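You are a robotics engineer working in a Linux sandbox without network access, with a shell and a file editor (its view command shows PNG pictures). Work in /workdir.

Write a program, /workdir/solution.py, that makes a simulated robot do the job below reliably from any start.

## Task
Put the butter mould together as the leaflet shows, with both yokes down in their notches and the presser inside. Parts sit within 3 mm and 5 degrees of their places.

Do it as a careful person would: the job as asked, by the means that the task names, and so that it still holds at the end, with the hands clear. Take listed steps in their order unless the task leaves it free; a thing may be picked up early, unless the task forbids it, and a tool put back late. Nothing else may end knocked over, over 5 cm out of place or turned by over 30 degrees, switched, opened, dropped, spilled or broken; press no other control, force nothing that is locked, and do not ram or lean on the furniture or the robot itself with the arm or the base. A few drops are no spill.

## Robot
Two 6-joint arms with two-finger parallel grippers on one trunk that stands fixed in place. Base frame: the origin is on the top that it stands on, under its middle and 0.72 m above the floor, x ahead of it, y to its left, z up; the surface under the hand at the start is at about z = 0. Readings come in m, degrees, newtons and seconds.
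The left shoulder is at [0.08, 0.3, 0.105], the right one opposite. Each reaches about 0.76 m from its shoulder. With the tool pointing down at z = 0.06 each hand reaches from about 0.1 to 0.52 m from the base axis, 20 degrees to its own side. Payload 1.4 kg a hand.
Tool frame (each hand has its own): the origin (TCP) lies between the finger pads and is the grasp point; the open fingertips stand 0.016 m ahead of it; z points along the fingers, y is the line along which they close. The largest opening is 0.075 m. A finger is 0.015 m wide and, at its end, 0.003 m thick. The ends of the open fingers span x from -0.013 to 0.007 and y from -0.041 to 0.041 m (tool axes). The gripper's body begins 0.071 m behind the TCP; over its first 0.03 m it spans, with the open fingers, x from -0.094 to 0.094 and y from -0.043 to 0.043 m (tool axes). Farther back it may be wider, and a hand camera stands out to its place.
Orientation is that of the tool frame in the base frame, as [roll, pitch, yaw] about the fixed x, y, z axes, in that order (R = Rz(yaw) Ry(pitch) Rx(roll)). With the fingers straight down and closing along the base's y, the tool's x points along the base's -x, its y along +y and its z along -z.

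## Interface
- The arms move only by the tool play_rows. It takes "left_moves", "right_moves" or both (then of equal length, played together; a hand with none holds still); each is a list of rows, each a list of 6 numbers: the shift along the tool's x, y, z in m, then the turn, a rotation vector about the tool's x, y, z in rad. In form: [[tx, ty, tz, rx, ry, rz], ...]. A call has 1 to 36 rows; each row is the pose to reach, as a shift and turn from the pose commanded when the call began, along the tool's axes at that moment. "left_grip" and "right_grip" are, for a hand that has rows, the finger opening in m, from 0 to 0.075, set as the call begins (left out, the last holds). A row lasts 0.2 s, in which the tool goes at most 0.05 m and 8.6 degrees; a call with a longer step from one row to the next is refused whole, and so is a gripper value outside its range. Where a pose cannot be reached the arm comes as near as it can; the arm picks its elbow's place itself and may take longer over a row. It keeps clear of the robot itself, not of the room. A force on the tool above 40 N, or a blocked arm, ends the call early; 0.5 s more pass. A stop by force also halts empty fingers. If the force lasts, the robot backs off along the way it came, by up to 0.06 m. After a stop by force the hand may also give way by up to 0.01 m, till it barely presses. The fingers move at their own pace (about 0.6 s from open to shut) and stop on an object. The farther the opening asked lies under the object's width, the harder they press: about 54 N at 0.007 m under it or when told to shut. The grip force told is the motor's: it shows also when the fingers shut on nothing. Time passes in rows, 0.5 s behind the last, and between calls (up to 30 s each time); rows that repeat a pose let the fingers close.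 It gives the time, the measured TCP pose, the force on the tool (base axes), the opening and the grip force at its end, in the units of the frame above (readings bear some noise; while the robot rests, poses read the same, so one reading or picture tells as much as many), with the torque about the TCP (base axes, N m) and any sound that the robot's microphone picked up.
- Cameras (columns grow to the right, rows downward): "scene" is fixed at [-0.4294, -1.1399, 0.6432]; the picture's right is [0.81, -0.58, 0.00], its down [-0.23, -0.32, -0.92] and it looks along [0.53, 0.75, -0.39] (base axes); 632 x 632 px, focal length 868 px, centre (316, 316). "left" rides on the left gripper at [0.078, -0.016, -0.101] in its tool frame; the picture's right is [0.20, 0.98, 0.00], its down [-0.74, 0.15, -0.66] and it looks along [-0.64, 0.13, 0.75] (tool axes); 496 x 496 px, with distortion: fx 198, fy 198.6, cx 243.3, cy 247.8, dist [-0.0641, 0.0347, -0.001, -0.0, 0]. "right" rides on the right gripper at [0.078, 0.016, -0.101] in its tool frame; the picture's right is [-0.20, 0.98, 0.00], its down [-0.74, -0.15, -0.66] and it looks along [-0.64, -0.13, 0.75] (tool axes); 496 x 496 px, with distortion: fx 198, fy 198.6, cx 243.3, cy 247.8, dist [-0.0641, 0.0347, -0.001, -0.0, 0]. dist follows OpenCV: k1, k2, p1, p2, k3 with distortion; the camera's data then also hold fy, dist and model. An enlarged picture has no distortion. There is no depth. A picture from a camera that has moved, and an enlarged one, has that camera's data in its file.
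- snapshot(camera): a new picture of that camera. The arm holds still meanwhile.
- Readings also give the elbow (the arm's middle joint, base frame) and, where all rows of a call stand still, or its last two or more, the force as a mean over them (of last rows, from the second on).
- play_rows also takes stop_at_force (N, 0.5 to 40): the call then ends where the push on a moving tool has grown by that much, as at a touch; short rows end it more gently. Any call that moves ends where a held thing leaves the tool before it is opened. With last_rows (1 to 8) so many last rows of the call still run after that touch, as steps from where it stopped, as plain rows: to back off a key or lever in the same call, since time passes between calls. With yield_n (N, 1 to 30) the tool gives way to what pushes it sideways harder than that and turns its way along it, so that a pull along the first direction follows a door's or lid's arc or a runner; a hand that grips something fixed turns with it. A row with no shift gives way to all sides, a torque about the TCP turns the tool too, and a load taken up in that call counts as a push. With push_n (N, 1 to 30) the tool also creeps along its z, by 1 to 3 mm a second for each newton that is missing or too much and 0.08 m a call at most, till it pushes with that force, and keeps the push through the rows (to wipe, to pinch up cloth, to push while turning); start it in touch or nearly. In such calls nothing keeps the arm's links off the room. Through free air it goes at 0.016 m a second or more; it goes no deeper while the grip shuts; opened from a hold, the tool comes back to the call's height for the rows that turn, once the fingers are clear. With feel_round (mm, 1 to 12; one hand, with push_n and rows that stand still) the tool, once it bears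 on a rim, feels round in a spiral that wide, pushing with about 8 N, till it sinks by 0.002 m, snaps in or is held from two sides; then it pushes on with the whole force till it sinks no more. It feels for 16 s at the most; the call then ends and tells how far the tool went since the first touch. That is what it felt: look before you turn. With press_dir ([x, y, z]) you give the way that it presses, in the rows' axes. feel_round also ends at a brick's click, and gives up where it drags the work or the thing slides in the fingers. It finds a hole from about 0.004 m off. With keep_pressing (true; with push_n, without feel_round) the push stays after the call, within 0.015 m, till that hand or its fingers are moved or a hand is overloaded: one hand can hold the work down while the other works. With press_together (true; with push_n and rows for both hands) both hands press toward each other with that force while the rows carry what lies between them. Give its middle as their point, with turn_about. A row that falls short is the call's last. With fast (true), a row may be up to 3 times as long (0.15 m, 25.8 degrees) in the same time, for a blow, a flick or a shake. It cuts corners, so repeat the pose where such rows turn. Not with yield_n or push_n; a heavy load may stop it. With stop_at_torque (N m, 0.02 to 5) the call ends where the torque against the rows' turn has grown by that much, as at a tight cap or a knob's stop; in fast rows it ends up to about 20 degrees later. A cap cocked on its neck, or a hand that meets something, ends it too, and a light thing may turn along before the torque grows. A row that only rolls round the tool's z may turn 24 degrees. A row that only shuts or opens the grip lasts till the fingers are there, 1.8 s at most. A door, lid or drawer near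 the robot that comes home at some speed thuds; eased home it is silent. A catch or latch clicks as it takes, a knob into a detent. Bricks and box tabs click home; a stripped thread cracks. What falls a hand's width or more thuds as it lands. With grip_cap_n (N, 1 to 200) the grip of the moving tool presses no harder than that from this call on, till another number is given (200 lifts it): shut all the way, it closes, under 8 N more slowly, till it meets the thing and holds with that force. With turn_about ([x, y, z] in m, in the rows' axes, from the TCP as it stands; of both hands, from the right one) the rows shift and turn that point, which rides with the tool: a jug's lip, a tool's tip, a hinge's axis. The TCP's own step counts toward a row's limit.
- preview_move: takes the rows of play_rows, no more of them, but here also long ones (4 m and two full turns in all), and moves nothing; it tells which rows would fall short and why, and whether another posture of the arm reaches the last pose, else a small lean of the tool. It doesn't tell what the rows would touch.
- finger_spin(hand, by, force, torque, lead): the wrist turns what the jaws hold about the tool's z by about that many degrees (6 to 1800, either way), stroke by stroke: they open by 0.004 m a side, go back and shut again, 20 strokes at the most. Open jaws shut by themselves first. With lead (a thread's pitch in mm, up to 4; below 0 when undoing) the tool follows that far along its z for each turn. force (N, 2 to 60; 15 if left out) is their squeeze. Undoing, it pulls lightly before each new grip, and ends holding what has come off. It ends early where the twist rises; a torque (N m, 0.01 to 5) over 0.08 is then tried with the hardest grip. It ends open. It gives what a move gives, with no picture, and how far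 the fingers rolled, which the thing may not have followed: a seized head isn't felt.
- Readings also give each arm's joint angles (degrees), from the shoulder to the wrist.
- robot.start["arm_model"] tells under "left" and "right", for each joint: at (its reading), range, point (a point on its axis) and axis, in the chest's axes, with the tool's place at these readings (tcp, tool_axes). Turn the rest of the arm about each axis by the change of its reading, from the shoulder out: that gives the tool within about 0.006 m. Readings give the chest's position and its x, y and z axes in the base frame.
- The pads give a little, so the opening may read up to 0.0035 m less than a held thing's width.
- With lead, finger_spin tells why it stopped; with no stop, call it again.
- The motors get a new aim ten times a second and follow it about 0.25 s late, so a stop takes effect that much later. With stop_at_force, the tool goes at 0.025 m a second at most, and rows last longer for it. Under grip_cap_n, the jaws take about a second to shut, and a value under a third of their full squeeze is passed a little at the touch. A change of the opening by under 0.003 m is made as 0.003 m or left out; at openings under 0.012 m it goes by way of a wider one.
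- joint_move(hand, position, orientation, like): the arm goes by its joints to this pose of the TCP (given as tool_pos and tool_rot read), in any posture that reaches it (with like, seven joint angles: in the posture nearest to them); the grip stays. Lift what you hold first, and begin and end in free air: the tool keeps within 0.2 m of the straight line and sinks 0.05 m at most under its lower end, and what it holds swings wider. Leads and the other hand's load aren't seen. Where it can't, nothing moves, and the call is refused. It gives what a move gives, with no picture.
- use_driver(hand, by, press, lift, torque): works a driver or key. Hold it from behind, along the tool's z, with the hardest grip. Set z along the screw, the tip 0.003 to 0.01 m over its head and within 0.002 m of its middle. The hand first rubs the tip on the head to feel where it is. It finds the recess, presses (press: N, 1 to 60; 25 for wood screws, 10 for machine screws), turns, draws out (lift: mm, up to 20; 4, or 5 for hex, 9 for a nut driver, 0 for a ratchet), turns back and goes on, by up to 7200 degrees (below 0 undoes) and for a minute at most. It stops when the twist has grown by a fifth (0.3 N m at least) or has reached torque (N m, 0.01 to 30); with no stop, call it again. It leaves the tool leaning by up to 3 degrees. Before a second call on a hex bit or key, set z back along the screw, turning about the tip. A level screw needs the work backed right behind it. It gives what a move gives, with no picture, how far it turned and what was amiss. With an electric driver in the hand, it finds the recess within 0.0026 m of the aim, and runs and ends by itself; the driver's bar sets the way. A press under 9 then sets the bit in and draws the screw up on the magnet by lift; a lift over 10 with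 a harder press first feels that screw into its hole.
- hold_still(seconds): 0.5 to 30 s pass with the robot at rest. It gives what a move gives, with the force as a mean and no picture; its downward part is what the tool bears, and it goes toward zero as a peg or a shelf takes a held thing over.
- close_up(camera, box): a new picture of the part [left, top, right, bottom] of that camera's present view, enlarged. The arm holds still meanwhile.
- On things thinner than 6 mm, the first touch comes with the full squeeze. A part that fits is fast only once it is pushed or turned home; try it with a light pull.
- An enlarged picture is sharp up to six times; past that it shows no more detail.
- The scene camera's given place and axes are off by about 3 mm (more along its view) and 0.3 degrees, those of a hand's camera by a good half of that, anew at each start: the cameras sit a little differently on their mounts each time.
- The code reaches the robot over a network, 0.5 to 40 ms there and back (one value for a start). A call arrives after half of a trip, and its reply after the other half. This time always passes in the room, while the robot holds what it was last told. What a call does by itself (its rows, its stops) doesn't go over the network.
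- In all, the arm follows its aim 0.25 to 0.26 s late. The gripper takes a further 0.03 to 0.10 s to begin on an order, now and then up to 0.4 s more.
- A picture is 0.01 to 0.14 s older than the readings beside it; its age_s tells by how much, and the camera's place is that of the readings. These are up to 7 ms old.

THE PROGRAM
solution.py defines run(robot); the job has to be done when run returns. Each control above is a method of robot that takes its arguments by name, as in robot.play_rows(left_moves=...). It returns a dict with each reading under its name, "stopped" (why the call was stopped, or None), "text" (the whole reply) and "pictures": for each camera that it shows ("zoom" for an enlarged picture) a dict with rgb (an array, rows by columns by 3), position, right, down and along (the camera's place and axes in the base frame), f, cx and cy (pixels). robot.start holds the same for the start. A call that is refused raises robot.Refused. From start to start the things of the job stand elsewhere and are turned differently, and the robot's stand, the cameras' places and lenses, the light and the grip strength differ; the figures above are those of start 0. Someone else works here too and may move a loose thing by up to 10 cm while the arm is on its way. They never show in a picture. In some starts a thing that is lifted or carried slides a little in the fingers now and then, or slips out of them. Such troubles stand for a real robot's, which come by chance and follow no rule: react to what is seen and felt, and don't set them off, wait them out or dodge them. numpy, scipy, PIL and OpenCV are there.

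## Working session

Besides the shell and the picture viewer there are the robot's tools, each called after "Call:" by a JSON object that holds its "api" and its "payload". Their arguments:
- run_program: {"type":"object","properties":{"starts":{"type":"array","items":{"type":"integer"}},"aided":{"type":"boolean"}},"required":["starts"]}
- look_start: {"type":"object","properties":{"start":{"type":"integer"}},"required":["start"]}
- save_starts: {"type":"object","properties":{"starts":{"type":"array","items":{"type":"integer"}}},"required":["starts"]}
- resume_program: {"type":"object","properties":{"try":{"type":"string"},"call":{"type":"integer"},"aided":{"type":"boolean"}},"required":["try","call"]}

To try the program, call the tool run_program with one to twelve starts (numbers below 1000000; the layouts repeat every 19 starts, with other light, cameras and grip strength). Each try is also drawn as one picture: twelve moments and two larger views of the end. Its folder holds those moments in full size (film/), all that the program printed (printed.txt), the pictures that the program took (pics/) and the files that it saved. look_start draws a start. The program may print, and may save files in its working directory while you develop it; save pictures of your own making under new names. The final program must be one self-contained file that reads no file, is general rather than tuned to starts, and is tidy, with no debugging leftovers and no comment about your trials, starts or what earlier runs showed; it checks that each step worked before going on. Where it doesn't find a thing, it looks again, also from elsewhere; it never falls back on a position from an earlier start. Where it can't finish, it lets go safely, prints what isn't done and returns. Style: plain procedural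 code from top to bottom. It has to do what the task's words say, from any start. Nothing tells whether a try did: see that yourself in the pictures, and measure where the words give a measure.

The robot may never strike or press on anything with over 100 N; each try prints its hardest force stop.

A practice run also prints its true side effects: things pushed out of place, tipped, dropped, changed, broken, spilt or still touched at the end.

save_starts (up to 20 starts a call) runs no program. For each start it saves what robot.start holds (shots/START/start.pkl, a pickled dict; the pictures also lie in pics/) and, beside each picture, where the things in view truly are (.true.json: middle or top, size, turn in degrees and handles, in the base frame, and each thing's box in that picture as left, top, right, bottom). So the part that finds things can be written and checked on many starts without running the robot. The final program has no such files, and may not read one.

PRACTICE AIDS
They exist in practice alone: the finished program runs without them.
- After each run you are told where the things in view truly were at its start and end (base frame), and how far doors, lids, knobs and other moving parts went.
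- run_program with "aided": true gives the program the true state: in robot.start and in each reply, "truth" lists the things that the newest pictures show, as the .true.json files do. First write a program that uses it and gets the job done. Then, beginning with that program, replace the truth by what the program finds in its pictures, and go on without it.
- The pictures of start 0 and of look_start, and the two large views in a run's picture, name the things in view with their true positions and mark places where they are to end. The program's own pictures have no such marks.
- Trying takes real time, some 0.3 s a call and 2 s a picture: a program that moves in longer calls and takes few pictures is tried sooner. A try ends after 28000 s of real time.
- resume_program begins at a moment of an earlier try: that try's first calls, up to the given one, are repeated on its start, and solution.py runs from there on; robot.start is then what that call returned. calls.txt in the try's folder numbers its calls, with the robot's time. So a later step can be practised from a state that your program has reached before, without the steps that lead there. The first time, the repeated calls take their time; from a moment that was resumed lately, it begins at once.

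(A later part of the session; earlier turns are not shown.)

```bash
cd /workdir; for d in runs/056_*; do echo "== $d"; awk '/^DROP|has left the fingers/{if(!on)on=1} on&&/^DROP/{print} on&&/hyp/{n++; if($0~/SEAT/){if(best!="")print best; print; best=""; bw=-9} else {w=substr($2,2)+0; v=substr($3,4)+0; if(v>.25&&(best==""||w>bw)){best=$0;bw=w}}} on&&/^MOULD/{print}' $d/log.txt | cut -c1-110; done
```

```text
== runs/056_start6013
DROP end 2 row 11 of 36 at [270.1 -49.9  74.7] call 148
      hyp SEAT w-0.024 vis0.27 sh0.40 [60.2  0.  49.6] [ 0. -0. 10.]
MOULD end 2 none
== runs/056_start6014
DROP side 1 row 29 of 29 at [ 310.6 -304.2   14.2] call 80
      hyp w0.070 vis0.27 sh0.87 [ -0.4 -35.3  48.9] [-0.  -0.3 10. ]
      hyp SEAT w0.069 vis0.27 sh0.86 [ -0.3 -36.2  49.3] [ 0.  -0.1 10. ]
MOULD side 1 seated
DROP yoke 1 row 13 of 44 at [ 289.  -209.2   80.5] call 176
      hyp w0.130 vis0.32 sh0.87 [-84.7   0.4  81.3] [ 0.  -6.8  7.3]
      hyp SEAT w-0.108 vis0.34 sh0.25 [-78.    0.2  76.1] [ 0. -0. 10.]
MOULD yoke 1 caught [ 291.  -213.6   81.7] [ 0.  -6.8  7.3]
DROP presser row 0 of 19 at [ 346.6 -286.5  111.1] call 318
      hyp w-0.041 vis0.30 sh0.53 [  4.8  -0.2 132.2] [ 0.2  0.1 10. ]
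      hyp SEAT w-0.066 vis0.13 sh0.15 [-0. -0. 68.] [ 0.  0. 10.]
MOULD presser caught [ 341.6 -289.1  132.4] [ 0.2  0.1 10. ]
== runs/056_start6015
DROP side 1 row 27 of 29 at [ 424.5 -171.8   16.3] call 98
      hyp w0.090 vis0.27 sh0.83 [ -0.3 -36.2  49.2] [-0.  -0.1 10. ]
      hyp SEAT w0.086 vis0.27 sh0.82 [ -0.3 -36.4  49.4] [-0.  -0.1 10. ]
MOULD side 1 seated
DROP end 2 row 23 of 36 at [ 370.4 -127.8   71.8] call 133
      hyp w0.106 vis0.41 sh0.76 [-62.3   2.3  64.2] [-1.   0.1 10. ]
      hyp SEAT w-0.046 vis0.28 sh0.29 [-59.7   0.2  49.5] [-0.  0. 10.]
MOULD end 2 caught [ 366.4 -127.8   64.2] [-1.   0.2 10. ]
DROP presser row 4 of 19 at [ 427.8 -136.    90.8] call 503
      hyp w-0.053 vis0.31 sh0.50 [  5.1 -10.7 116.5] [ 0.3  0.9 10. ]
      hyp SEAT w0.014 vis0.16 sh0.74 [ 0.1 -0.2 68. ] [ 0.  0. 10.]
MOULD presser seated
== runs/056_start6016
DROP side 1 row 26 of 29 at [407.3  25.   17.4] call 41
      hyp SEAT w0.064 vis0.21 sh0.83 [ 0.4 36.1 49.6] [-0.  0. 10.]
MOULD side 1 seated
MOULD side 2 none
DROP end 1 row 33 of 36 at [435.4 -34.1  72. ] call 188
      hyp w0.116 vis0.29 sh0.83 [60.3 -0.5 50.8] [-0.2  0.3 10. ]
      hyp SEAT w0.103 vis0.28 sh0.79 [59.9 -0.2 49.5] [-0.  0. 10.]
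MOULD end 1 seated
DROP yoke 1 row 14 of 44 at [464.3 -47.5  80.8] call 276
      hyp SEAT w-0.106 vis0.40 sh0.29 [77.8  0.4 76.1] [ 0.  0. 10.]
MOULD yoke 1 none
== runs/056_start6017
DROP side 1 row 19 of 29 at [292.7 -21.2  16.6] call 93
      hyp w0.065 vis0.28 sh0.82 [  1.4 -36.4  54.6] [-0.6  0.  10. ]
      hyp SEAT w-0.014 vis0.27 sh0.54 [ -0.1 -35.8  49.7] [-0.   0.1 10. ]
MOULD side 1 caught [294.1 -18.6  54.7] [-0.6 -0.  10. ]
DROP end 1 row 6 of 36 at [301.9  37.7  71.6] call 205
      hyp w0.085 vis0.34 sh0.80 [-39.8  -0.1  57.2] [ 0.1  0.  10. ]
      hyp SEAT w-0.048 vis0.19 sh0.33 [-60.   -0.2  49.5] [ 0.  0. 10.]
MOULD end 1 caught [300.9  37.7  57.3] [ 0.1  0.  10. ]
DROP yoke 1 row 44 of 44 at [366.  -61.1  56.6] call 400
      hyp w0.161 vis0.35 sh0.95 [78.5  0.3 76.3] [ 0.1 -0.  10. ]
      hyp SEAT w0.162 vis0.35 sh0.95 [78.4  0.3 76.1] [ 0. -0. 10.]
MOULD yoke 1 seated
DROP presser row 16 of 19 at [322.8   1.2  72.4] call 435
      hyp SEAT w0.006 vis0.10 sh0.70 [ 0.1 -0.2 67.9] [-0. -0. 10.]
MOULD presser seated
== runs/056_start6018
DROP side 2 row 22 of 29 at [ 301.2 -235.    19.5] call 38
      hyp w0.130 vis0.36 sh0.88 [ 0.5 36.1 48.8] [ 0.1 -0.  10. ]
      hyp SEAT w0.125 vis0.36 sh0.86 [ 0.2 35.9 49.4] [ 0. -0. 10.]
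MOULD side 2 seated
DROP yoke 2 row 31 of 44 at [ 296.5 -308.5   60.1] call 157
      hyp w0.238 vis0.45 sh0.95 [75.8 -0.2 78.8] [ 0.1 -3.3  9.4]
      hyp SEAT w-0.038 vis0.47 sh0.42 [78.4  0.2 76.2] [ 0.  -0.1 10. ]
MOULD yoke 2 caught [ 298.7 -314.5   79. ] [ 0.  -3.3  9.4]
DROP presser row 18 of 19 at [ 263.5 -245.    67.3] call 286
      hyp SEAT w-0.013 vis0.15 sh0.56 [ 0.1 -0.4 67.9] [-0. -0. 10.]
MOULD presser none
== runs/056_start6019
DROP side 2 row 0 of 29 at [254.7 -62.5  37.3] call 39
      hyp w0.103 vis0.29 sh0.87 [-1.  35.7 54.2] [-0.6 -0.1 10. ]
      hyp SEAT w-0.012 vis0.27 sh0.48 [ 0.1 36.2 49.7] [ 0.  -0.1 10. ]
MOULD side 2 caught [258.  -57.3  54.4] [-0.6 -0.1 10. ]
DROP end 1 row 8 of 36 at [308.7 -72.9  76.6] call 157
      hyp w0.050 vis0.53 sh0.66 [31.9  1.7 62.4] [ 0.3 -0.2 10. ]
      hyp SEAT w-0.011 vis0.25 sh0.42 [60.1  0.1 49.5] [ 0. -0. 10.]
MOULD end 1 caught [303.5 -77.5  62.6] [ 0.3 -0.2 10. ]
DROP yoke 2 row 31 of 44 at [356.1 -60.6  61.3] call 278
      hyp w0.220 vis0.42 sh0.93 [79.1 -0.7 75.2] [-0.2 -0.3 10. ]
      hyp SEAT w0.204 vis0.43 sh0.91 [78.2 -0.4 76. ] [-0.  0. 10.]
MOULD yoke 2 seated
DROP presser row 6 of 19 at [275.8 -84.6  89. ] call 307
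      hyp SEAT w0.022 vis0.10 sh0.86 [-0.1  0.1 67.9] [-0. -0. 10.]
MOULD presser seated
== runs/056_start6020
DROP end 2 row 0 of 36 at [ 247.2 -162.5  101.5] call 124
      hyp w0.105 vis0.53 sh0.80 [-46.3  -1.6  57.7] [0.3 1.5 9.9]
      hyp SEAT w-0.110 vis0.29 sh0.33 [-60.2   0.2  49.6] [-0. -0. 10.]
MOULD end 2 caught [ 248.9 -170.7   58. ] [0.3 1.5 9.9]
DROP yoke 1 row 24 of 44 at [286.  -63.2  62.7] call 237
      hyp w0.044 vis0.42 sh0.61 [73.6  0.2 76.2] [ 0.4 -3.1  9.5]
      hyp SEAT w-0.087 vis0.44 sh0.35 [78.3 -0.  76.1] [ 0. -0. 10.]
MOULD yoke 1 caught [288.4 -56.4  76.8] [ 0.4 -3.1  9.5]
== runs/056_start6021
DROP side 2 row 5 of 29 at [ 359.5 -179.1   23.3] call 42
      hyp w0.062 vis0.35 sh0.80 [  4.1 -36.2  54.5] [-0.5  0.1 10. ]
      hyp SEAT w-0.063 vis0.34 sh0.45 [  1.4 -34.9  49.5] [ 0.   0.3 10. ]
MOULD side 2 caught [ 358.4 -177.3   54.7] [-0.5  0.1 10. ]
DROP end 2 row 28 of 36 at [ 395.4 -114.1   73.9] call 157
      hyp w0.167 vis0.30 sh0.88 [-58.4  -1.9  65. ] [ 0.8 -0.7  9.9]
      hyp SEAT w-0.025 vis0.25 sh0.25 [-60.   -0.1  49.5] [ 0. -0. 10.]
MOULD end 2 caught [ 392.  -114.3   65.2] [ 0.8 -0.7  9.9]
MOULD end 1 none
DROP yoke 1 row 25 of 44 at [ 394.5 -102.2   64.2] call 548
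      hyp SEAT w-0.146 vis0.45 sh0.28 [-78.    0.1  76. ] [-0. -0. 10.]
MOULD yoke 1 none
== runs/056_start6022
DROP side 2 row 16 of 29 at [ 238.7 -150.4   17.9] call 77
      hyp w0.124 vis0.34 sh0.92 [  8.1 -36.2  54.7] [-0.6  0.  10. ]
      hyp SEAT w-0.113 vis0.33 sh0.26 [ -0.3 -35.4  49.5] [-0.   0.1 10. ]
MOULD side 2 caught [ 237.9 -149.3   55.2] [-0.6  0.  10. ]
DROP end 2 row 35 of 36 at [ 296.7 -147.8   67.8] call 133
      hyp w0.150 vis0.43 sh0.76 [59.6 -1.7 84. ] [-0.7 -0.4 10. ]
      hyp SEAT w-0.011 vis0.31 sh0.36 [60.7 -0.1 49.5] [-0.  -0.1 10. ]
MOULD end 2 caught [ 295.  -150.    84.5] [-0.7 -0.4 10. ]
DROP yoke 1 row 22 of 44 at [ 323.1 -167.3   64.6] call 377
      hyp SEAT w-0.078 vis0.47 sh0.39 [77.6 -0.  75.9] [-0.   0.1 10. ]
MOULD yoke 1 none
MOULD yoke 1 none
DROP presser row 5 of 19 at [ 250.3 -116.4   95.3] call 487
      hyp w-0.034 vis0.28 sh0.60 [  0.3  -1.  123.2] [-0.2  0.  10. ]
      hyp SEAT w-0.008 vis0.14 sh0.60 [-0.1 -0.6 67.8] [-0.  0. 10.]
MOULD presser caught [ 244.7 -116.6  123.6] [-0.2  0.  10. ]
== runs/056_start6023
DROP end 1 row 5 of 36 at [376.6 -72.5  75.8] call 147
      hyp w0.096 vis0.50 sh0.72 [35.2  1.7 60.5] [-0.3  0.1 10. ]
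      hyp SEAT w-0.023 vis0.23 sh0.38 [59.9  0.3 49.5] [ 0.  0. 10.]
MOULD end 1 caught [371.5 -72.6  60.6] [-0.3  0.2 10. ]
DROP yoke 2 row 37 of 44 at [396.3 -40.8  57.9] call 212
      hyp w0.221 vis0.42 sh0.97 [79.7 -0.2 74.2] [ 0.2  0.2 10. ]
      hyp SEAT w0.209 vis0.42 sh0.95 [78.1  0.  75.9] [ 0.   0.1 10. ]
MOULD yoke 2 seated
DROP presser row 5 of 19 at [353.8 -99.5  89.6] call 297
      hyp SEAT w-0.004 vis0.13 sh0.62 [ 0.2  0.2 68. ] [ 0. -0. 10.]
MOULD presser seated
== runs/056_start6024
DROP side 1 row 16 of 29 at [370.5  89.2  17.1] call 38
      hyp w0.092 vis0.33 sh0.79 [-2.1 36.  54.3] [-0.5 -0.1 10. ]
      hyp SEAT w-0.008 vis0.33 sh0.50 [-0.2 36.  49.8] [-0. -0. 10.]
MOULD side 1 caught [372.3  88.   54.3] [-0.5 -0.1 10. ]
DROP end 1 row 28 of 36 at [316.5  58.9  67.7] call 153
      hyp w0.049 vis0.38 sh0.68 [-61.3  -5.   64.2] [1.1 0.1 9.9]
      hyp SEAT w-0.086 vis0.30 sh0.27 [-60.2  -0.   49.5] [ 0. -0. 10.]
MOULD end 1 caught [314.6  55.3  64.4] [1.1 0.1 9.9]
DROP yoke 1 row 42 of 44 at [456.9  59.4  59.5] call 309
      hyp w0.272 vis0.49 sh0.94 [79.7 -0.3 74.9] [-0.1 -0.4 10. ]
      hyp SEAT w0.222 vis0.48 sh0.85 [78.3 -0.2 75.9] [ 0.  0. 10.]
MOULD yoke 1 caught [457.4  60.3  74.6] [-0.1 -0.3 10. ]
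DROP presser row 11 of 19 at [371.2  58.3  86.3] call 394
      hyp SEAT w0.009 vis0.15 sh0.71 [ 0.1  0.4 68. ] [ 0. -0. 10.]
MOULD presser seated
```

```bash
cd /workdir; f(){ awk "/$2/{on=1} on" runs/056_start$1/log.txt | grep -v " led \| hover \|hyp\|leans\|sought" | sed 's/ F .*//; s/ERR *$//' | awk '/^  look/ && !/ERR|LOST|SHIFT/ {next} {print}' | cut -c1-190 | head -$3; }; f 6020 "DROP yoke" 45; echo; f 6021 "call 52[0-9]|call 53[0-9]" 30; echo; f 6016 "DROP yoke" 30
```

```text
DROP yoke 1 row 24 of 44 at [286.  -63.2  62.7] call 237
  base moved [-0. -0.] -0.0 q [-52.  18.  86.  52.   6. -34.]
>>> [241] Setback: yoke 1 has left the fingers
      truth mould yoke [278. -58.  80.] tilt 26 yaw -111.0
  look 82 c243 left base:288/0.90 LOST ['yoke 1']  ERR yoke2[  6 291 -61] yoke2-tilt26/0
  look 83 c245 scene base:205/0.84 LOST ['yoke 1']  ERR yoke2[  6 291 -61] yoke2-tilt26/0
  look 84 c247 right base:223/0.83 end1:63/0.56 LOST ['yoke 1']  ERR yoke2[  6 291 -61] yoke2-tilt26/0
  look 85 c249 right base:99/0.69 side2:106/0.56 end2:69/0.30 LOST ['yoke 1']  ERR yoke2[  6 291 -61] yoke2-tilt26/0
MOULD yoke 1 caught [288.4 -56.4  76.8] [ 0.4 -3.1  9.5]
TAKE yoke 1 left call 249 [ 0.   0.  44.2] [ 0.4  0.  -0.9]
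  look 86 c252 left base:169/0.93 yoke1:83/0.39 LOST ['yoke 1'] 
  look 87 c253 scene base:164/0.93 yoke1:29/0.24 LOST ['yoke 1'] 
>>> [253] Setback: yoke 1 is not seen where it should be
TAKE yoke 2 left call 253 [ 0.   0.  42.8] [ 0.6  0.  -0.8]
  look 88 c255 left base:258/0.95 end2:20/0.45   ERR yoke1-tilt26/19
  look 89 c258 left base:220/0.90   ERR yoke1-tilt26/20
   SHIFTED yoke 2 held [ 0.3 -3.2  0.3 -0.3 -0.2 -0.3]
  look 90 c266 left base:258/0.97 yoke2:74/0.85 end2:20/0.45   ERR yoke1-tilt26/21
 fit yoke 2 call 268 left (1, -1) hold [ 0.3  2.4 41. ]
  look 91 c270 left base:101/0.99 yoke2:74/0.81 end2:19/0.53   ERR yoke1-tilt26/22
  look 92 c271 scene base:107/1.00 yoke1:37/0.51   ERR yoke1-tilt26/23
  settle [-2.3  1.2  1.4] [0.  0.2 0.2]
  look 93 c276 left base:66/0.98 yoke2:67/0.82 end2:40/0.55   ERR yoke2[ 3 -1  0] yoke1-tilt26/23
  look 94 c281 left base:162/1.00 yoke2:57/0.79 end2:21/0.48   ERR yoke2[3 0 0]
  look 95 c282 scene base:115/0.98 yoke2:30/0.93   ERR yoke2[ 2 -1  0]
      end [-1.7 -0.7 -0.2] [ 0.5 -0.  -0.1]
  base moved [-0.4  0.1] -0.1 q [-78.  43.  54.  58. -33. -49.]
TAKE yoke 1 left call 287 [ 0.   0.  43.7] [ 0.5  0.  -0.8]
>>> [289] Setback: yoke 1 faces the other way
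TAKE yoke 1 left call 289 [-24.   0.  20.] [-0.  0.  1.]
  look 99 c291 left base:242/0.90   ERR yoke1-tilt23/158
  look 100 c294 left base:208/0.80   ERR yoke1-tilt23/158
  settle [-1.2  2.1 -1.1] [ 0.5  0.2 -0. ]
   SHIFTED yoke 1 held [ 4.6  0.2  0.   0.1 -2.  -0. ]
  look 101 c302 left base:240/0.35 side1:134/0.14 side2:96/0.08 endrack:104/0.27 end1:19/0.00 presser:93/0.34 yoke2:95/0.12 end2:46/0.09 yoke1:41/0.85 LOST ['base', 'presser']  ERR side1[ -1
  (search_upright 11.4s)
  look 102 c307 right base:273/0.11 side1:194/0.10 side2:141/0.04 yoke2:116/0.12 end2:39/0.18 LOST ['base', 'presser']  ERR side1[ 73 -25  44] side1-tilt90/0 end1[-34 -50  35] end1-tilt79/0 
   SHIFTED yoke 1 held [-4.3  0.7 -8.7 -0.1  2.2 -0.1]
  (search_upright 6.6s)
  look 103 c309 scene base:199/0.13 side1:221/0.29 side2:257/0.17 end1:50/0.16 yoke2:82/0.29 end2:39/0.18 yoke1:59/0.75 LOST ['base', 'presser']  ERR side1[ 73 -25  44] side1-tilt90/0 end1[-
  (search_upright 5.9s)
  look 104 c311 right base:223/0.08 side1:160/0.14 side2:197/0.17 end1:24/0.38 yoke2:113/0.01 end2:49/0.12 LOST ['base', 'presser']  ERR side1[ 73 -25  44] side1-tilt90/0 end1[-34 -50  35] e
  look 105 c313 right base:85/0.04 side1:101/0.06 side2:239/0.19 end1:49/0.24 yoke2:61/0.07 end2:37/0.32 LOST ['base', 'presser']  ERR side1[ 73 -25  44] side1-tilt90/0 end1[-34 -50  35] end
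  (search_upright 5.3s)
  look 106 c316 left base:247/0.20 side1:195/0.26 side2:166/0.42 end1:39/0.28 yoke2:96/0.00 end2:39/0.18 yoke1:46/0.46 LOST ['base']  ERR side1[ 73 -47  44] side1-tilt90/0 end1[-34 -72  35] 

TAKE yoke 1 left call 529 [ 0.   0.  42.8] [ 0.6  0.  -0.8]
  look 217 c533 left base:51/0.43 endrack:47/0.55 LOST ['base']  ERR side1[-47 -43  30] side1-tilt104/0 yoke2[ 6  2 15] yoke2-tilt28/0 presser[ 9 -2 -4]
  (search_upright 4.3s)
  look 218 c536 left base:33/0.24 side1:17/0.18 LOST ['base']  ERR side1[-47 -43  30] side1-tilt104/0 yoke2[ 6  2 15] yoke2-tilt28/0 presser[ 9 -2 -4]
  look 219 c540 left base:83/0.93 endrack:114/0.46 yoke1:81/0.88 yoke2:31/0.45   ERR side1[-48 -43  30] side1-tilt104/0 yoke2[ 5  1 15] yoke2-tilt28/0 yoke1[-3 -9 -1] presser[12  2 -4]
 fit yoke 1 call 542 left (-1, 1) hold [ 1.2 -0.  42.1]
  look 220 c545 left base:35/0.89 side1:107/0.35 yoke1:81/0.79 yoke2:59/0.08   ERR side1[-48 -43  30] side1-tilt104/0 yoke2[ 5  1 15] yoke2-tilt28/0 yoke1[ 2  1 -2] presser[11  2 -4]
  look 221 c546 scene base:79/0.66 side1:114/0.09 side2:32/0.00 LOST ['base']  ERR side1[-48 -43  30] side1-tilt104/0 yoke2[ 5  1 15] yoke2-tilt28/0 presser[11  2 -4]
DROP yoke 1 row 25 of 44 at [ 394.5 -102.2   64.2] call 548
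  base moved [ 0.2 -0. ] 0.2 q [-54.  25.  82.  33. -19. -51.]
>>> [552] Setback: yoke 1 has left the fingers
      truth mould yoke [ 382. -258.   61.] tilt 28 yaw -93.0
      truth mould yoke [ 386. -106.   71.] tilt 43 yaw -76.0
  look 222 c556 right base:217/0.80 side1:229/0.31 yoke2:116/0.16 LOST ['yoke 1']  ERR side1[-48 -43  30] side1-tilt104/0 yoke2[ 5  2 15] yoke2-tilt28/0 yoke2[   1 -150    5] yoke2-tilt43/0 
  look 223 c558 scene base:270/0.53 side1:214/0.20 yoke2:104/0.16 LOST ['base', 'yoke 1']  ERR side1[-48 -43  30] side1-tilt104/0 yoke2[ 5  2 15] yoke2-tilt28/0 yoke2[   1 -150    5] yoke2-t
  look 224 c560 right base:189/0.67 side1:240/0.19 yoke2:86/0.34 end2:38/0.58 end1:41/0.46 LOST ['base', 'yoke 1']  ERR side1[-48 -43  30] side1-tilt104/0 yoke2[ 5  2 15] yoke2-tilt28/0 yoke
      truth mould yoke [ 382. -258.   61.] tilt 28 yaw -93.0
      truth mould yoke [ 386. -106.   71.] tilt 43 yaw -76.0
  look 225 c562 right base:218/0.78 side1:225/0.31 yoke2:117/0.17 LOST ['yoke 1']  ERR side1[-48 -43  30] side1-tilt104/0 yoke2[ 5  2 15] yoke2-tilt28/0 yoke2[   1 -150    5] yoke2-tilt43/0 
MOULD yoke 1 none
  look 226 c564 right base:218/0.79 side1:228/0.31 yoke2:115/0.17 LOST ['yoke 1']  ERR side1[-48 -43  30] side1-tilt104/0 yoke2[ 5  2 15] yoke2-tilt28/0 yoke2[   1 -150    5] yoke2-tilt43/0 
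  look 227 c566 scene base:270/0.50 side1:215/0.25 yoke2:104/0.17 LOST ['base', 'yoke 1']  ERR side1[-48 -42  30] side1-tilt104/0 yoke2[ 5  2 15] yoke2-tilt28/0 yoke2[   1 -150    5] yoke2-t
  look 228 c568 right base:110/0.53 side1:213/0.19 yoke2:57/0.04 side2:102/0.30 end2:38/0.50 end1:32/0.56 LOST ['base', 'yoke 1']  ERR side1[-48 -42  30] side1-tilt104/0 yoke2[ 5  2 15] yoke
  look 229 c570 right base:188/0.72 side1:158/0.20 yoke2:109/0.22 side2:186/0.38 end1:47/0.60 LOST ['base', 'yoke 1']  ERR side1[-48 -42  30] side1-tilt104/0 yoke2[ 5  2 15] yoke2-tilt28/0 y
  look 230 c573 left base:179/0.52 side1:17/0.47 yoke2:28/0.29 LOST ['yoke 1']  ERR side1[-46 -42  30] side1-tilt104/2 yoke2[ 6  2 15] yoke2-tilt28/0 yoke2[   2 -150    5] yoke2-tilt43/0 pre
  look 231 c575 left base:153/0.75 side1:146/0.36 side2:77/0.47 LOST ['yoke 1']  ERR side1[-46 -42  30] side1-tilt104/2 yoke2[ 6  2 15] yoke2-tilt28/0 yoke2[   2 -150    5] yoke2-tilt43/0 pr
  look 232 c577 left  LOST ['yoke 1']  ERR side1[-46 -42  30] side1-tilt104/2 yoke2[ 6  2 15] yoke2-tilt28/0 yoke2[   2 -150    5] yoke2-tilt43/0 presser[ 9 -2 -4]
  (search_upright 3.4s)
      truth mould yoke [ 382. -258.   61.] tilt 28 yaw -93.0
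      truth mould yoke [ 386. -106.   71.] tilt 43 yaw -76.0

DROP yoke 1 row 14 of 44 at [464.3 -47.5  80.8] call 276
  base moved [-0.5  0.2] -0.1 q [ 37.  23.  78.  47.   5. -30.]
>>> [280] Setback: yoke 1 has left the fingers
      truth mould yoke [315.  30.  76.] tilt 0 yaw 150.0
      truth mould yoke [458. -49.  82.] tilt 46 yaw 150.0
  look 86 c281 scene base:76/0.91 side1:40/0.40 side2:47/0.55 LOST ['yoke 1']  ERR yoke2[-143   79   -6] yoke2-tilt46/0
  look 87 c283 scene base:62/0.66 side2:125/0.39 LOST ['yoke 1']  ERR yoke2[-143   79   -6] yoke2-tilt46/0
  look 88 c285 right base:175/0.67 LOST ['yoke 1']  ERR yoke2[-143   79   -6] yoke2-tilt46/0
      truth mould yoke [315.  30.  76.] tilt 0 yaw 150.0
      truth mould yoke [458. -49.  82.] tilt 46 yaw 150.0
  look 89 c287 right base:174/0.67 LOST ['yoke 1']  ERR yoke2[-143   79   -6] yoke2-tilt46/0
MOULD yoke 1 none
  look 90 c288 scene base:66/0.92 end2:32/0.34 side1:50/0.52 side2:97/0.33 LOST ['yoke 1']  ERR yoke2[-143   79   -6] yoke2-tilt46/0
  look 91 c290 scene base:63/0.65 side2:127/0.33 LOST ['yoke 1']  ERR yoke2[-143   79   -6] yoke2-tilt46/0
  look 92 c291 scene base:67/0.91 side1:154/0.56 side2:127/0.49 LOST ['yoke 1']  ERR yoke2[-143   79   -6] yoke2-tilt46/0
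  look 93 c293 right base:219/0.74 LOST ['yoke 1']  ERR yoke2[-143   79   -6] yoke2-tilt46/0
  look 94 c296 left base:112/0.72 LOST ['yoke 1']  ERR yoke2[-143   79   -6] yoke2-tilt46/0
   FOUND yoke 1 [403.7  45.4  38.3] up [-0.3 -2.6 -9.7] 4.0s
  look 95 c298 left base:217/0.76 end2:24/0.25 end1:44/0.52   ERR yoke1[-55  93 -44] yoke1-tilt46/165
  look 96 c300 left base:167/0.85 end2:46/0.24 yoke1:21/0.29   ERR yoke1[-55  92 -44] yoke1-tilt46/165
      truth mould yoke [315.  30.  76.] tilt 0 yaw 150.0
      truth mould yoke [458. -49.  82.] tilt 46 yaw 150.0
  look 97 c302 left base:178/0.72 end2:46/0.48 end1:19/0.58 yoke1:94/0.34 LOST ['yoke 1'] 
  look 98 c305 right base:190/0.93 LOST ['yoke 1'] 
  look 99 c307 right  LOST ['yoke 1'] 
  look 100 c308 scene base:86/0.99 LOST ['yoke 1'] 
   FOUND yoke 1 [401.9  47.4  46.7] up [-0.6  1.2  9.9] 3.4s
  look 101 c311 left base:134/0.78 end2:46/0.17 side1:199/0.49 yoke1:94/0.38   ERR yoke1[-57  94 -35] yoke1-tilt46/8
  look 102 c313 left base:160/0.87 end2:46/0.39 yoke1:26/0.08   ERR yoke1[-57  94 -35] yoke1-tilt46/8
   SHIFTED yoke 1  [-1.9 23.6 -3.7 -0.5  1.3  0.8]
```

```bash
cd /workdir; ls; ls dev src; wc -l src/*.py; cat dev/build.sh
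```

```text
__pycache__
dev
pics
runs
shots
solution.py
src
start0
dev:
R.pkl
__pycache__
a.png
arm_err.py
b.png
build.sh
counter
crop.py
debug.py
dim_base.png
dim_end.png
dim_pres.png
dim_side.png
dim_yoke.png
dims.py
dropkinds
ed.py
err.pkl
f0.png
f1.png
f10.png
f11.png
f12.png
f13.png
f14.png
f15.png
f16.png
f17.png
f18.png
f2.png
f3.png
f4.png
f5.png
f6.png
f7.png
f8.png
f9.png
fd_cache.py
fd_lib.py
fitdropkinds
kin0.py
l0.png
l13.png
l2.png
l7.png
lg.sh
lib.py
m.py
m0.png
m1.png
m2.png
measure.py
mont.py
overlay.py
reach.py
rect.py
resume_from
rule.pkl
sheet.py
solution_033.py
solution_036.py
solution_043.py
solution_053.py
src_v1
src_v10
src_v11
src_v2
src_v3
src_v4
src_v5
src_v6
src_v7
src_v8
src_v9
t1.py
t2.py
t_a.py
t_c.py
t_cache.py
t_err.py
t_face.py
t_fd1.py
t_fd2.py
t_fd3.py
t_fd4.py
t_find.py
t_g.py
t_hit.py
t_leaf.py
t_lie.py
t_lock.py
t_lock2.py
t_lock3.py
t_loop.py
t_own.py
t_plan.py
t_post.py
t_prof.py
t_push.py
t_r.py
t_reg.py
t_replay.py
t_res.py
t_route.py
t_rule.py
t_seek.py
t_slack.py
t_slide.py
t_tone2.py
t_tumble.py
t_tumble2.py
t_turn.py
t_turn2.py
t_turn3.py
t_upd.py
t_x.py
t_yreach.py
tones.py
tr.sh
tumble.py
unused.py
vis0.py
x_deep.py
x_dropdata.py
x_drops.py
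x_dropstop.py
x_endtest.py
x_fitdrops.py
x_miss.py
x_nudge.py
x_probe.py
x_recover.py
x_resume.py
x_survey.py
x_text.py
x_yoke2.py
x_yoke3.py
x_yoketest.py
yokeways
yokeways.old

src:
a_geom.py
b_vision.py
c_motion.py
d_plan.py
e_job.py
f_steps.py
   317 src/a_geom.py
   764 src/b_vision.py
   188 src/c_motion.py
   402 src/d_plan.py
   112 src/e_job.py
   446 src/f_steps.py
  2229 total
#!/bin/sh
# usage: build.sh [extra files]  -> solution.py
cd /workdir; cat src/*.py "$@" > solution.py; python3 -m py_compile solution.py && wc -l solution.py
```

```bash
cd /workdir; cat src/f_steps.py
```

```text
# ------------------------------------------------- taking and setting down

def slide(state, arm, tools, pace=0.15):
    """Move slowly through these poses of the tool, as far as they are in reach."""
    path = motor_joints(state["belief"], arm, np.array(tools))
    glide(state, arm, [arm["q"], *path[np.isfinite(path).all(1)].clip(JOINT_LOW, JOINT_HIGH)], pace)


def rise(state, arm, height):
    tool = true_tool(state["belief"], arm, arm["q"])
    slide(state, arm, [at(z=height * share) @ tool for share in (0.2, 0.4, 0.7, 1)], 0.2)


def withdraw(state, arm):
    """Take the hand, with what it holds, straight up out of whatever it is in."""
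    height = SAFE_HEIGHT - lowest(state, arm, arm["q"])
    if height > 5 * MM:
        relax(state, arm)
        rise(state, arm, height / MM)


def expect(state, arm, names):
    """Look with the hand's camera, if need be also with the scene's, and make sure that these things have not gone."""
    before = standing(state["belief"])
    view = look(state, arm["hand"])
    seen = set(view["confirms"])
    if not seen >= set(names):
        seen |= look(state, "scene", true_tool(state["belief"], arm, arm["q"])[:3, 3])["confirms"]
    now = standing(state["belief"])
    for name in names:
        if name in now and norm((now[name] - before[name])[:3, 3]) > 20 * MM:
            raise Setback(f"{name} has been moved")
        if name not in seen:
            raise Setback(f"{name} is not seen where it should be")
    return view


def check_lie(state, view, name):
    """Make sure that a part lies the way that is believed; if not, put the belief right."""
    def support(pose):
        trial = copy.deepcopy(state["belief"])
        trial["pose"][name] = pose
        return match(trial, view, [name], state["rng"])[1][name]

    believed = state["belief"]["pose"][name]
    count, share = support(believed)
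    for pose in look_alikes(name, believed):
        rests = abs(bottom_of(name, pose) - bottom_of(name, believed)) < 3 * MM
        rival_count, rival_share = support(pose)
        if rests and rival_share > 0.75 and rival_count * (rival_share - 0.6) > count * (share - 0.6) + 12:
            put(state["belief"], name, pose, spread(2, 2, 2, 1, 1, 1))
            raise Setback(f"{name} faces the other way")
    if share < 0.6 and search_tumbled(state, view, name):
        raise Setback(f"{name} lies in another way")


def pick(state, arm, name, hold):
    """Take a part in this grasp and lift it."""
    arm["thickness"], arm["opening"] = jaws(kind_of(name), hold)

    def tools():
        return descent(name, state["belief"]["pose"][name], hold)

    up = inv(tools()[-1])[:3, 2]
    upright = spin(1, np.arctan2(up[0], up[2]))

    go_to(state, arm, tools()[0], arm["opening"])
    check_lie(state, expect(state, arm, [name]), name)
    settle(state, arm, tools()[0], upright, (2, 2, 6, 1, 2, 1))
    if arm["opening"] - arm["thickness"] < 12 * MM:
        slide(state, arm, tools()[1:3])
        expect(state, arm, [name])
        settle(state, arm, tools()[2], upright, (1, 0.8, 2, 1, 2, 1))
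        slide(state, arm, tools()[3:], 0.08)
    else:
        slide(state, arm, tools()[1:])
    if name in look(state, arm["hand"])["denies"]:
        raise Setback(f"{name} is not between the fingers")
    settle(state, arm, tools()[-1], upright, (2, 0.8, 1.5, 0.7, 1.5, 0.7))
    relax(state, arm)
    set_fingers(state, arm, 0)
    if not is_holding(arm):
        set_fingers(state, arm, arm["opening"])
        raise Setback(f"the fingers did not close on {name}")
    pose = inv(true_tool(state["belief"], arm, arm["q"])) @ state["belief"]["pose"][name]
    doubt = spread(0, 1.5, 0, 0.6, 0, 0.6, inv(pose)) + held_spread(name, pose, 1.2)
    put(state["belief"], name, pose, doubt, arm["hand"])
    arm["load"], arm["tried"] = name, []
    rise(state, arm, 40)
    expect(state, arm, [name])


def take_as_seated(state, name, seat):
    """Believe a part to sit in this place on the base, with the play that it has there."""
    state["seat"][name] = seat
    put(state["belief"], name, seat, seated_spread(name), "base")


def let_go(state, arm, seat=None):
    """Open the hand on a part that stands on the bench or in this place on the base, and rise clear of it."""
    name, belief = arm["load"], state["belief"]
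    relax(state, arm)
    if seat is None:
        pose = squared(name, held_pose(state, arm))
        put(belief, name, pose, lying_spread(pose, 3, 3))
    else:
        take_as_seated(state, name, seat)
    arm["load"] = None
    set_fingers(state, arm, arm["opening"])
    if seat is None:
        tool = true_tool(belief, arm, arm["q"])
        slide(state, arm, [tool @ at(z=-back) for back in (10, 20, 35)], 0.2)
    rise(state, arm, RISE[kind_of(name)] if seat is not None else 30)
    state["lost"].add(name)
    state["near"][name] = standing(belief)[name][:3, 3]
    look(state, arm["hand"])
    look(state, "scene", state["near"][name])


def stand_down(state, arm, onward):
    """Set the part in the hand down on the bench, where one of the onward grasps can take it."""
    name = arm["load"]
    spot = best_spot(state, arm, name, inv(state["belief"]["pose"][name])[None], [0], onward)[2]
    if spot is None:
        raise Setback(f"there is no room to set {name} down")

    def tools():
        return approach(kind_of(name), spot @ inv(state["belief"]["pose"][name]))

    go_to(state, arm, tools()[1])
    if name not in look(state, arm["hand"])["confirms"]:
        look(state, "scene", spot[:3, 3])
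    slide(state, arm, [tools()[2], at(z=8) @ tools()[3]])
    underside = state["belief"]["pose"][name] @ inv(spot) @ at(*spot[:2, 3] / MM)
    settle(state, arm, at(z=8) @ tools()[3], underside, (5, 5, 4, 0.7, 0.7, 4))
    slide(state, arm, [at(z=-6) @ tools()[3]], 0.07)
    let_go(state, arm)


def nudge(state, name):
    """Push a part that no grasp gets at out into the open."""
    arm, tools = choose_push(state, name)
    if arm is None:
        state["lost"].add(name)
        raise Setback(f"there is no way to get at {name}")
    go_to(state, arm, tools[0], 0)
    expect(state, arm, [name])
    slide(state, arm, tools[1:3])
    settle(state, arm, tools[2], np.eye(4), (4, 4, 2, 5, 5, 5))
    state["near"][name] = tools[-1, :3, 3] * [1, 1, 0]
    forget(state["belief"], name)
    state["lost"].add(name)
    slide(state, arm, tools[3:], 0.12)


# ----------------------------------------------------------------- fitting

def seat_error(pose, seat):
    """How far a part in the base's frame is from a place: mm at its middle, and degrees."""
    middle = at(z=30)
    error = twist_of(inv(seat @ middle) @ pose @ middle)
    return error[:3] / MM, error[3:] / DEG


def lead_along(state, arm, poses, forces):
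    """Lead the part in the hand through these poses in the robot's frame, pressing it down with these forces."""
    held = state["belief"]["pose"][arm["load"]]
    path = motor_joints(state["belief"], arm, poses @ inv(held))
    if not np.isfinite(path).all():
        raise Setback(f"the {arm['hand']} arm does not reach")
    play(state, arm, leading(arm, path + [force * pressing(arm, q, held) for q, force in zip(path, forces)]))


def look_at_fit(state, arm):
    """Look at the mould after the part in the hand has been pushing against it."""
    belief = state["belief"]
    widen(belief, "base", lying_spread(belief["pose"]["base"], 4, 2))
    for side in seated(state, "side"):
        take_as_seated(state, side, state["seat"][side])
    look(state, arm["hand"])
    look(state, "scene", held_pose(state, arm)[:3, 3])


def leans(state, seat):
    """How many degrees the sides lean outward: the one ahead of a place across the mould, and the one behind it."""
    poses = [inv(seat) @ state["belief"]["pose"][side] for side in seated(state, "side")]
    ahead, behind = sorted(poses, key=lambda pose: -pose[0, 3])
    return ahead[0, 2] / DEG, -behind[0, 2] / DEG


def find_housings(state, arm, seat):
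    """Wag each edge of the end in the hand along its side, midway between the two, till both have closed on it."""
    aside = 0
    for sweep in (3, 3, 4, 4, 5, 5, None):
        look_at_fit(state, arm)
        ahead, behind = leans(state, seat)
        if ahead + behind < 1.3:
            return
        if sweep is None:
            raise Setback(f"{arm['load']} has not found both housings")
        # A side that leans as far as it can is wedged in its groove, and tells nothing of where the middle is.
        aside = np.clip(aside - 0.5 * (ahead * (ahead < 4.3) - behind * (behind < 4.3)), -2.5, 2.5)
        wagging = [at(aside + s * 33.4, 0, 52) @ turn(z=sweep * np.sin(phase)) @ at(-s * 33.4)
                   for s in BOTH for phase in np.linspace(0, 2 * np.pi, 17)[1:]]
        lead_along(state, arm, state["belief"]["pose"]["base"] @ seat @ wagging, np.zeros(len(wagging)))


def press_home(state, arm, floor):
    """Lower the part in the hand straight down from where it is, and rock it gently at the bottom."""
    start = held_pose(state, arm)
    for _ in range(6):
        top = held_pose(state, arm)[2, 3]
        if top < floor + 8 * MM:
            break
        heights = np.linspace(top, max(top - 20 * MM, floor + 3 * MM), 7)[1:]
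        lead_along(state, arm, np.array([levelled(held_pose(state, arm), z) for z in heights]), np.linspace(0, 1, 6))
        if held_pose(state, arm)[2, 3] > top - 2 * MM or norm((held_pose(state, arm) - start)[:2, 3]) > 8 * MM:
            break
    pose = held_pose(state, arm)
    rocking = [turn(1.5 * np.sin(a), 1.5 * np.sin(a + 1.6) * (0 < a < 6)) for a in np.linspace(0, 2 * np.pi, 9)]
    lead_along(state, arm, levelled(pose, max(floor, pose[2, 3] - 8 * MM)) @ rocking, np.linspace(3, 8, 9))
    relax(state, arm)


def held_firmly(state, arm):
    """Whether the grasp will do for fitting. A part that has slid to the fingertips turns between them, or falls."""
    return inv(state["belief"]["pose"][arm["load"]])[2, 3] < HIGHEST_GRASP[kind_of(arm["load"])] * MM


def fit(state, arm, seat, same, mirror):
    """Lead the part in the hand along its way into its place, and make sure that it is down in it."""
    name = arm["load"]
    kind = kind_of(name)
    start = seat @ way_of(kind, mirror)[0][0] @ same
    point = same @ at(*np.multiply(WAYS[kind][0], (*mirror, 1)))
    above = max(SAFE_HEIGHT - start[2, 3] - 10 * MM, 0) / MM

    def hovering(height=0):
        return at(z=height) @ state["belief"]["pose"]["base"] @ start @ inv(state["belief"]["pose"][name])

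    go_to(state, arm, hovering(above))
    if above:
        expect(state, arm, ["base", name])
        slide(state, arm, [hovering(above * share) for share in (0.7, 0.4, 0.2, 0)], 0.2)
    expect(state, arm, ["base", name])
    look(state, "scene", held_pose(state, arm)[:3, 3])
    for _ in range(3):
        before = arm["q"]
        error = settle(state, arm, hovering(), state["belief"]["pose"][name] @ point, (1.5, 1, 3, 1, 0.7, 0.4))
        if norm(arm["q"] - before) < 1.5 * DEG:
            break
        expect(state, arm, ["base", name])
    if error > 3:
        raise Setback(f"{name} could not be lined up")
    if not held_firmly(state, arm):
        raise Setback(f"{name} has slid in the fingers")
    poses, forces = way_of(kind, mirror, True)
    lead_along(state, arm, state["belief"]["pose"]["base"] @ seat @ poses @ same, forces)
    if kind == "end":
        find_housings(state, arm, seat @ same)
    press_home(state, arm, seat[2, 3])
    look_at_fit(state, arm)
    shift, lean = seat_error(inv(state["belief"]["pose"]["base"]) @ held_pose(state, arm), seat @ same)
    if "base" in state["lost"] or norm(shift[:2]) > 5 or abs(shift[2]) > 5 or abs(lean[1]) > 3:
        raise Setback(f"{name} did not go home")


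def deliver(state, arm):
    """Put the part in the hand into its place; or stand it down for a new grasp, at the latest after two tries."""
    name = arm["load"]
    if len(arm["tried"]) < 2 and held_firmly(state, arm):
        choices, costs = fitting_costs(state, arm, name, inv(state["belief"]["pose"][name])[None], 15)
        costs = costs[:, 0] + [2 * arm["tried"].count(index) for index in range(len(choices))]
        if kind_of(name) == "yoke":
            # The first leg draws its side upright; the second needs its side to be so already.
            costs += [0.4 * max(leans(state, seat)[mirror[0] > 0], 0) for seat, _, mirror in choices]
        if np.isfinite(costs.min()):
            arm["tried"].append(costs.argmin())
            seat, same, mirror = choices[costs.argmin()]
            fit(state, arm, seat, same, mirror)
            let_go(state, arm, seat @ same)
            return
    stand_down(state, arm, onward_costs(state, name))


# ----------------------------------------------------------------- the job

def missing(state):
    """The parts that are not in their places, in the leaflet's order."""
    return [name for kind in SEATS for name in THINGS if kind_of(name) == kind and name not in seated(state, kind)]


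def check_seated(state, name):
    """Look for a part that was not seen after it was let go; if no view shows it in its place, take it to be loose."""
    try:
        seek(state, name)
    except Setback:
        put(state["belief"], name, standing(state["belief"])[name], spread(2, 2, 5, 2, 2, 2))
        raise


def gather_sights(state, name, spot):
    """Look for a lost part from several sides. Gives the views, and the poses in the base's frame that they suggest."""
    sights, poses = [], []
    for station in (None, STATIONS[0], None, None):
        view = visit(state, *station) if station else overlook(state, spot)
        belief = state["belief"]
        if name in belief["pose"]:
            poses.append(inv(belief["pose"]["base"]) @ belief["pose"][name])
            forget(belief, name)
            state["lost"].add(name)
        add_backdrop(belief, view)
        sights.append((copy.deepcopy(belief), view))
    return sights, poses


def seek_on_mould(state, name, dropped):
    """Find out if a part that left the fingers at this pose has fallen into its place, or is caught on the mould.

    Wood on wood shows too faintly for any one view to tell, so several views have to agree.
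    """
    last, middle, rng = inv(state["belief"]["pose"]["base"]) @ dropped, shape_of(name)["middle"], state["rng"]
    if norm(last[:2, 3]) > 0.13:
        return
    seat = min(free_seats(state, kind_of(name)), key=lambda seat: norm((seat - last)[:2, 3]))
    sights, poses = gather_sights(state, name, dropped[:3, 3])
    poses += [levelled(pose, z) for pose in (seat, last) for z in np.arange(seat[2, 3], last[2, 3] + 8 * MM, 12 * MM)]
    spreads = spread(5, 5, 5, 4, 4, 5, middle), spread(*[0.7] * 6, middle)
    matches = [matched_through(sights, name, pose, spreads, rng) for pose in poses]
    caught = [(worth, pose) for worth, shown, share, pose in matches if shown > 0.25 and share > 0.5]
    rival, pose = max(caught, key=lambda option: option[0], default=(-np.inf, None))
    worth, _, share, _ = matched_through(sights, name, seat, [seated_spread(name)], rng)
    if share > 0.6 and worth > rival - 0.035:
        take_as_seated(state, name, seat)
    elif caught:
        put(state["belief"], name, state["belief"]["pose"]["base"] @ pose, spread(*[1.5] * 6, middle))
    else:
        return
    state["lost"].remove(name)


def inspect(state):
    """Look down on the finished mould. If that raises no doubt, take the hands away and give True."""
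    view = overlook(state, state["belief"]["pose"]["base"][:3, 3])
    state["lost"] |= view["denies"] & {"yoke 1", "yoke 2", "presser"} - view["confirms"]
    if "base" not in view["confirms"] or state["lost"]:
        return False
    park(state)
    return True


def go_on(state):
    """Take the next step from how things stand. True when there is none left."""
    for arm in state["arms"].values():
        withdraw(state, arm)
    if not state["surveyed"]:
        survey(state)
    names = missing(state)
    names = [name for name in names if kind_of(name) == kind_of(names[0])]
    busy = [arm for arm in state["arms"].values() if arm["load"]]
    unseen = [name for kind in SEATS for name in seated(state, kind) if name in state["lost"]]
    fallen = [name for name in THINGS if name not in state["belief"]["pose"]]
    if state["dropped"]:
        seek_on_mould(state, *state["dropped"].popitem())
    elif fallen or "base" in state["lost"]:
        seek(state, [*fallen, "base"][0])
    elif names and not busy and state["lost"] >= set(names):
        seek(state, names[0])
    elif unseen:
        check_seated(state, unseen[0])
    elif busy and busy[0]["load"] in names:
        deliver(state, busy[0])
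    elif busy:
        stand_down(state, busy[0], onward_costs(state, busy[0]["load"]))
    elif names:
        names = [name for name in names if name not in state["lost"]]
        choice = choose_grasp(state, names)
        if choice:
            pick(state, *choice)
        else:
            nudge(state, names[0])
    else:
        return inspect(state)
    return False


def new_state(robot):
    arms = {hand: new_arm(robot.start, hand) for hand in HANDS}
    state = {"robot": robot, "arms": arms, "belief": new_belief(arms), "rng": np.random.default_rng(0),
             "lenses": robot.start["pictures"], "surveyed": False, "near": {}, "hint": {}, "seat": {},
             "dropped": {}, "tried": [], "setbacks": 0}
    for arm in arms.values():
        anchor(state, arm)
    return state


def work(state):
    """Go on step by step, till all is done or setbacks keep coming without any gain."""
    fewest = len(THINGS)
    for _ in range(140):
        try:
            if go_on(state):
                return True
        except Exception as trouble:
            print(f"Setback: {trouble}")
            state["setbacks"] += 1
        if len(missing(state)) < fewest:
            fewest, state["setbacks"] = len(missing(state)), 0
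        if state["setbacks"] > 11:
            break
    return False


def put_away(state, arm):
    """Stand what the hand holds on the bench; failing that, lower it where it is till it touches, and let go."""
    try:
        withdraw(state, arm)
        stand_down(state, arm, {arm["hand"]: grasps(kind_of(arm["load"]))[1]})
    except Exception:
        if arm["load"]:
            points = moved(held_pose(state, arm), shape_of(arm["load"])["skin"])
            rise(state, arm, (lookup(relief(state["belief"]), relief_cells(points)) - points[:, 2]).max() / MM)
            let_go(state, arm)


def give_up(state):
    """Leave the bench safely, with empty hands."""
    for arm in state["arms"].values():
        try:
            if arm["load"]:
                put_away(state, arm)
            withdraw(state, arm)
            park(state, *set(HANDS) - {arm["hand"]})
        except Exception as trouble:
            print(f"Setback: {trouble}")


def run(robot):
    state = new_state(robot)
    if work(state):
        print("The mould is put together.")
    else:
        give_up(state)
        print("Not done:", ", ".join(missing(state)) or "the last check of the mould")
```

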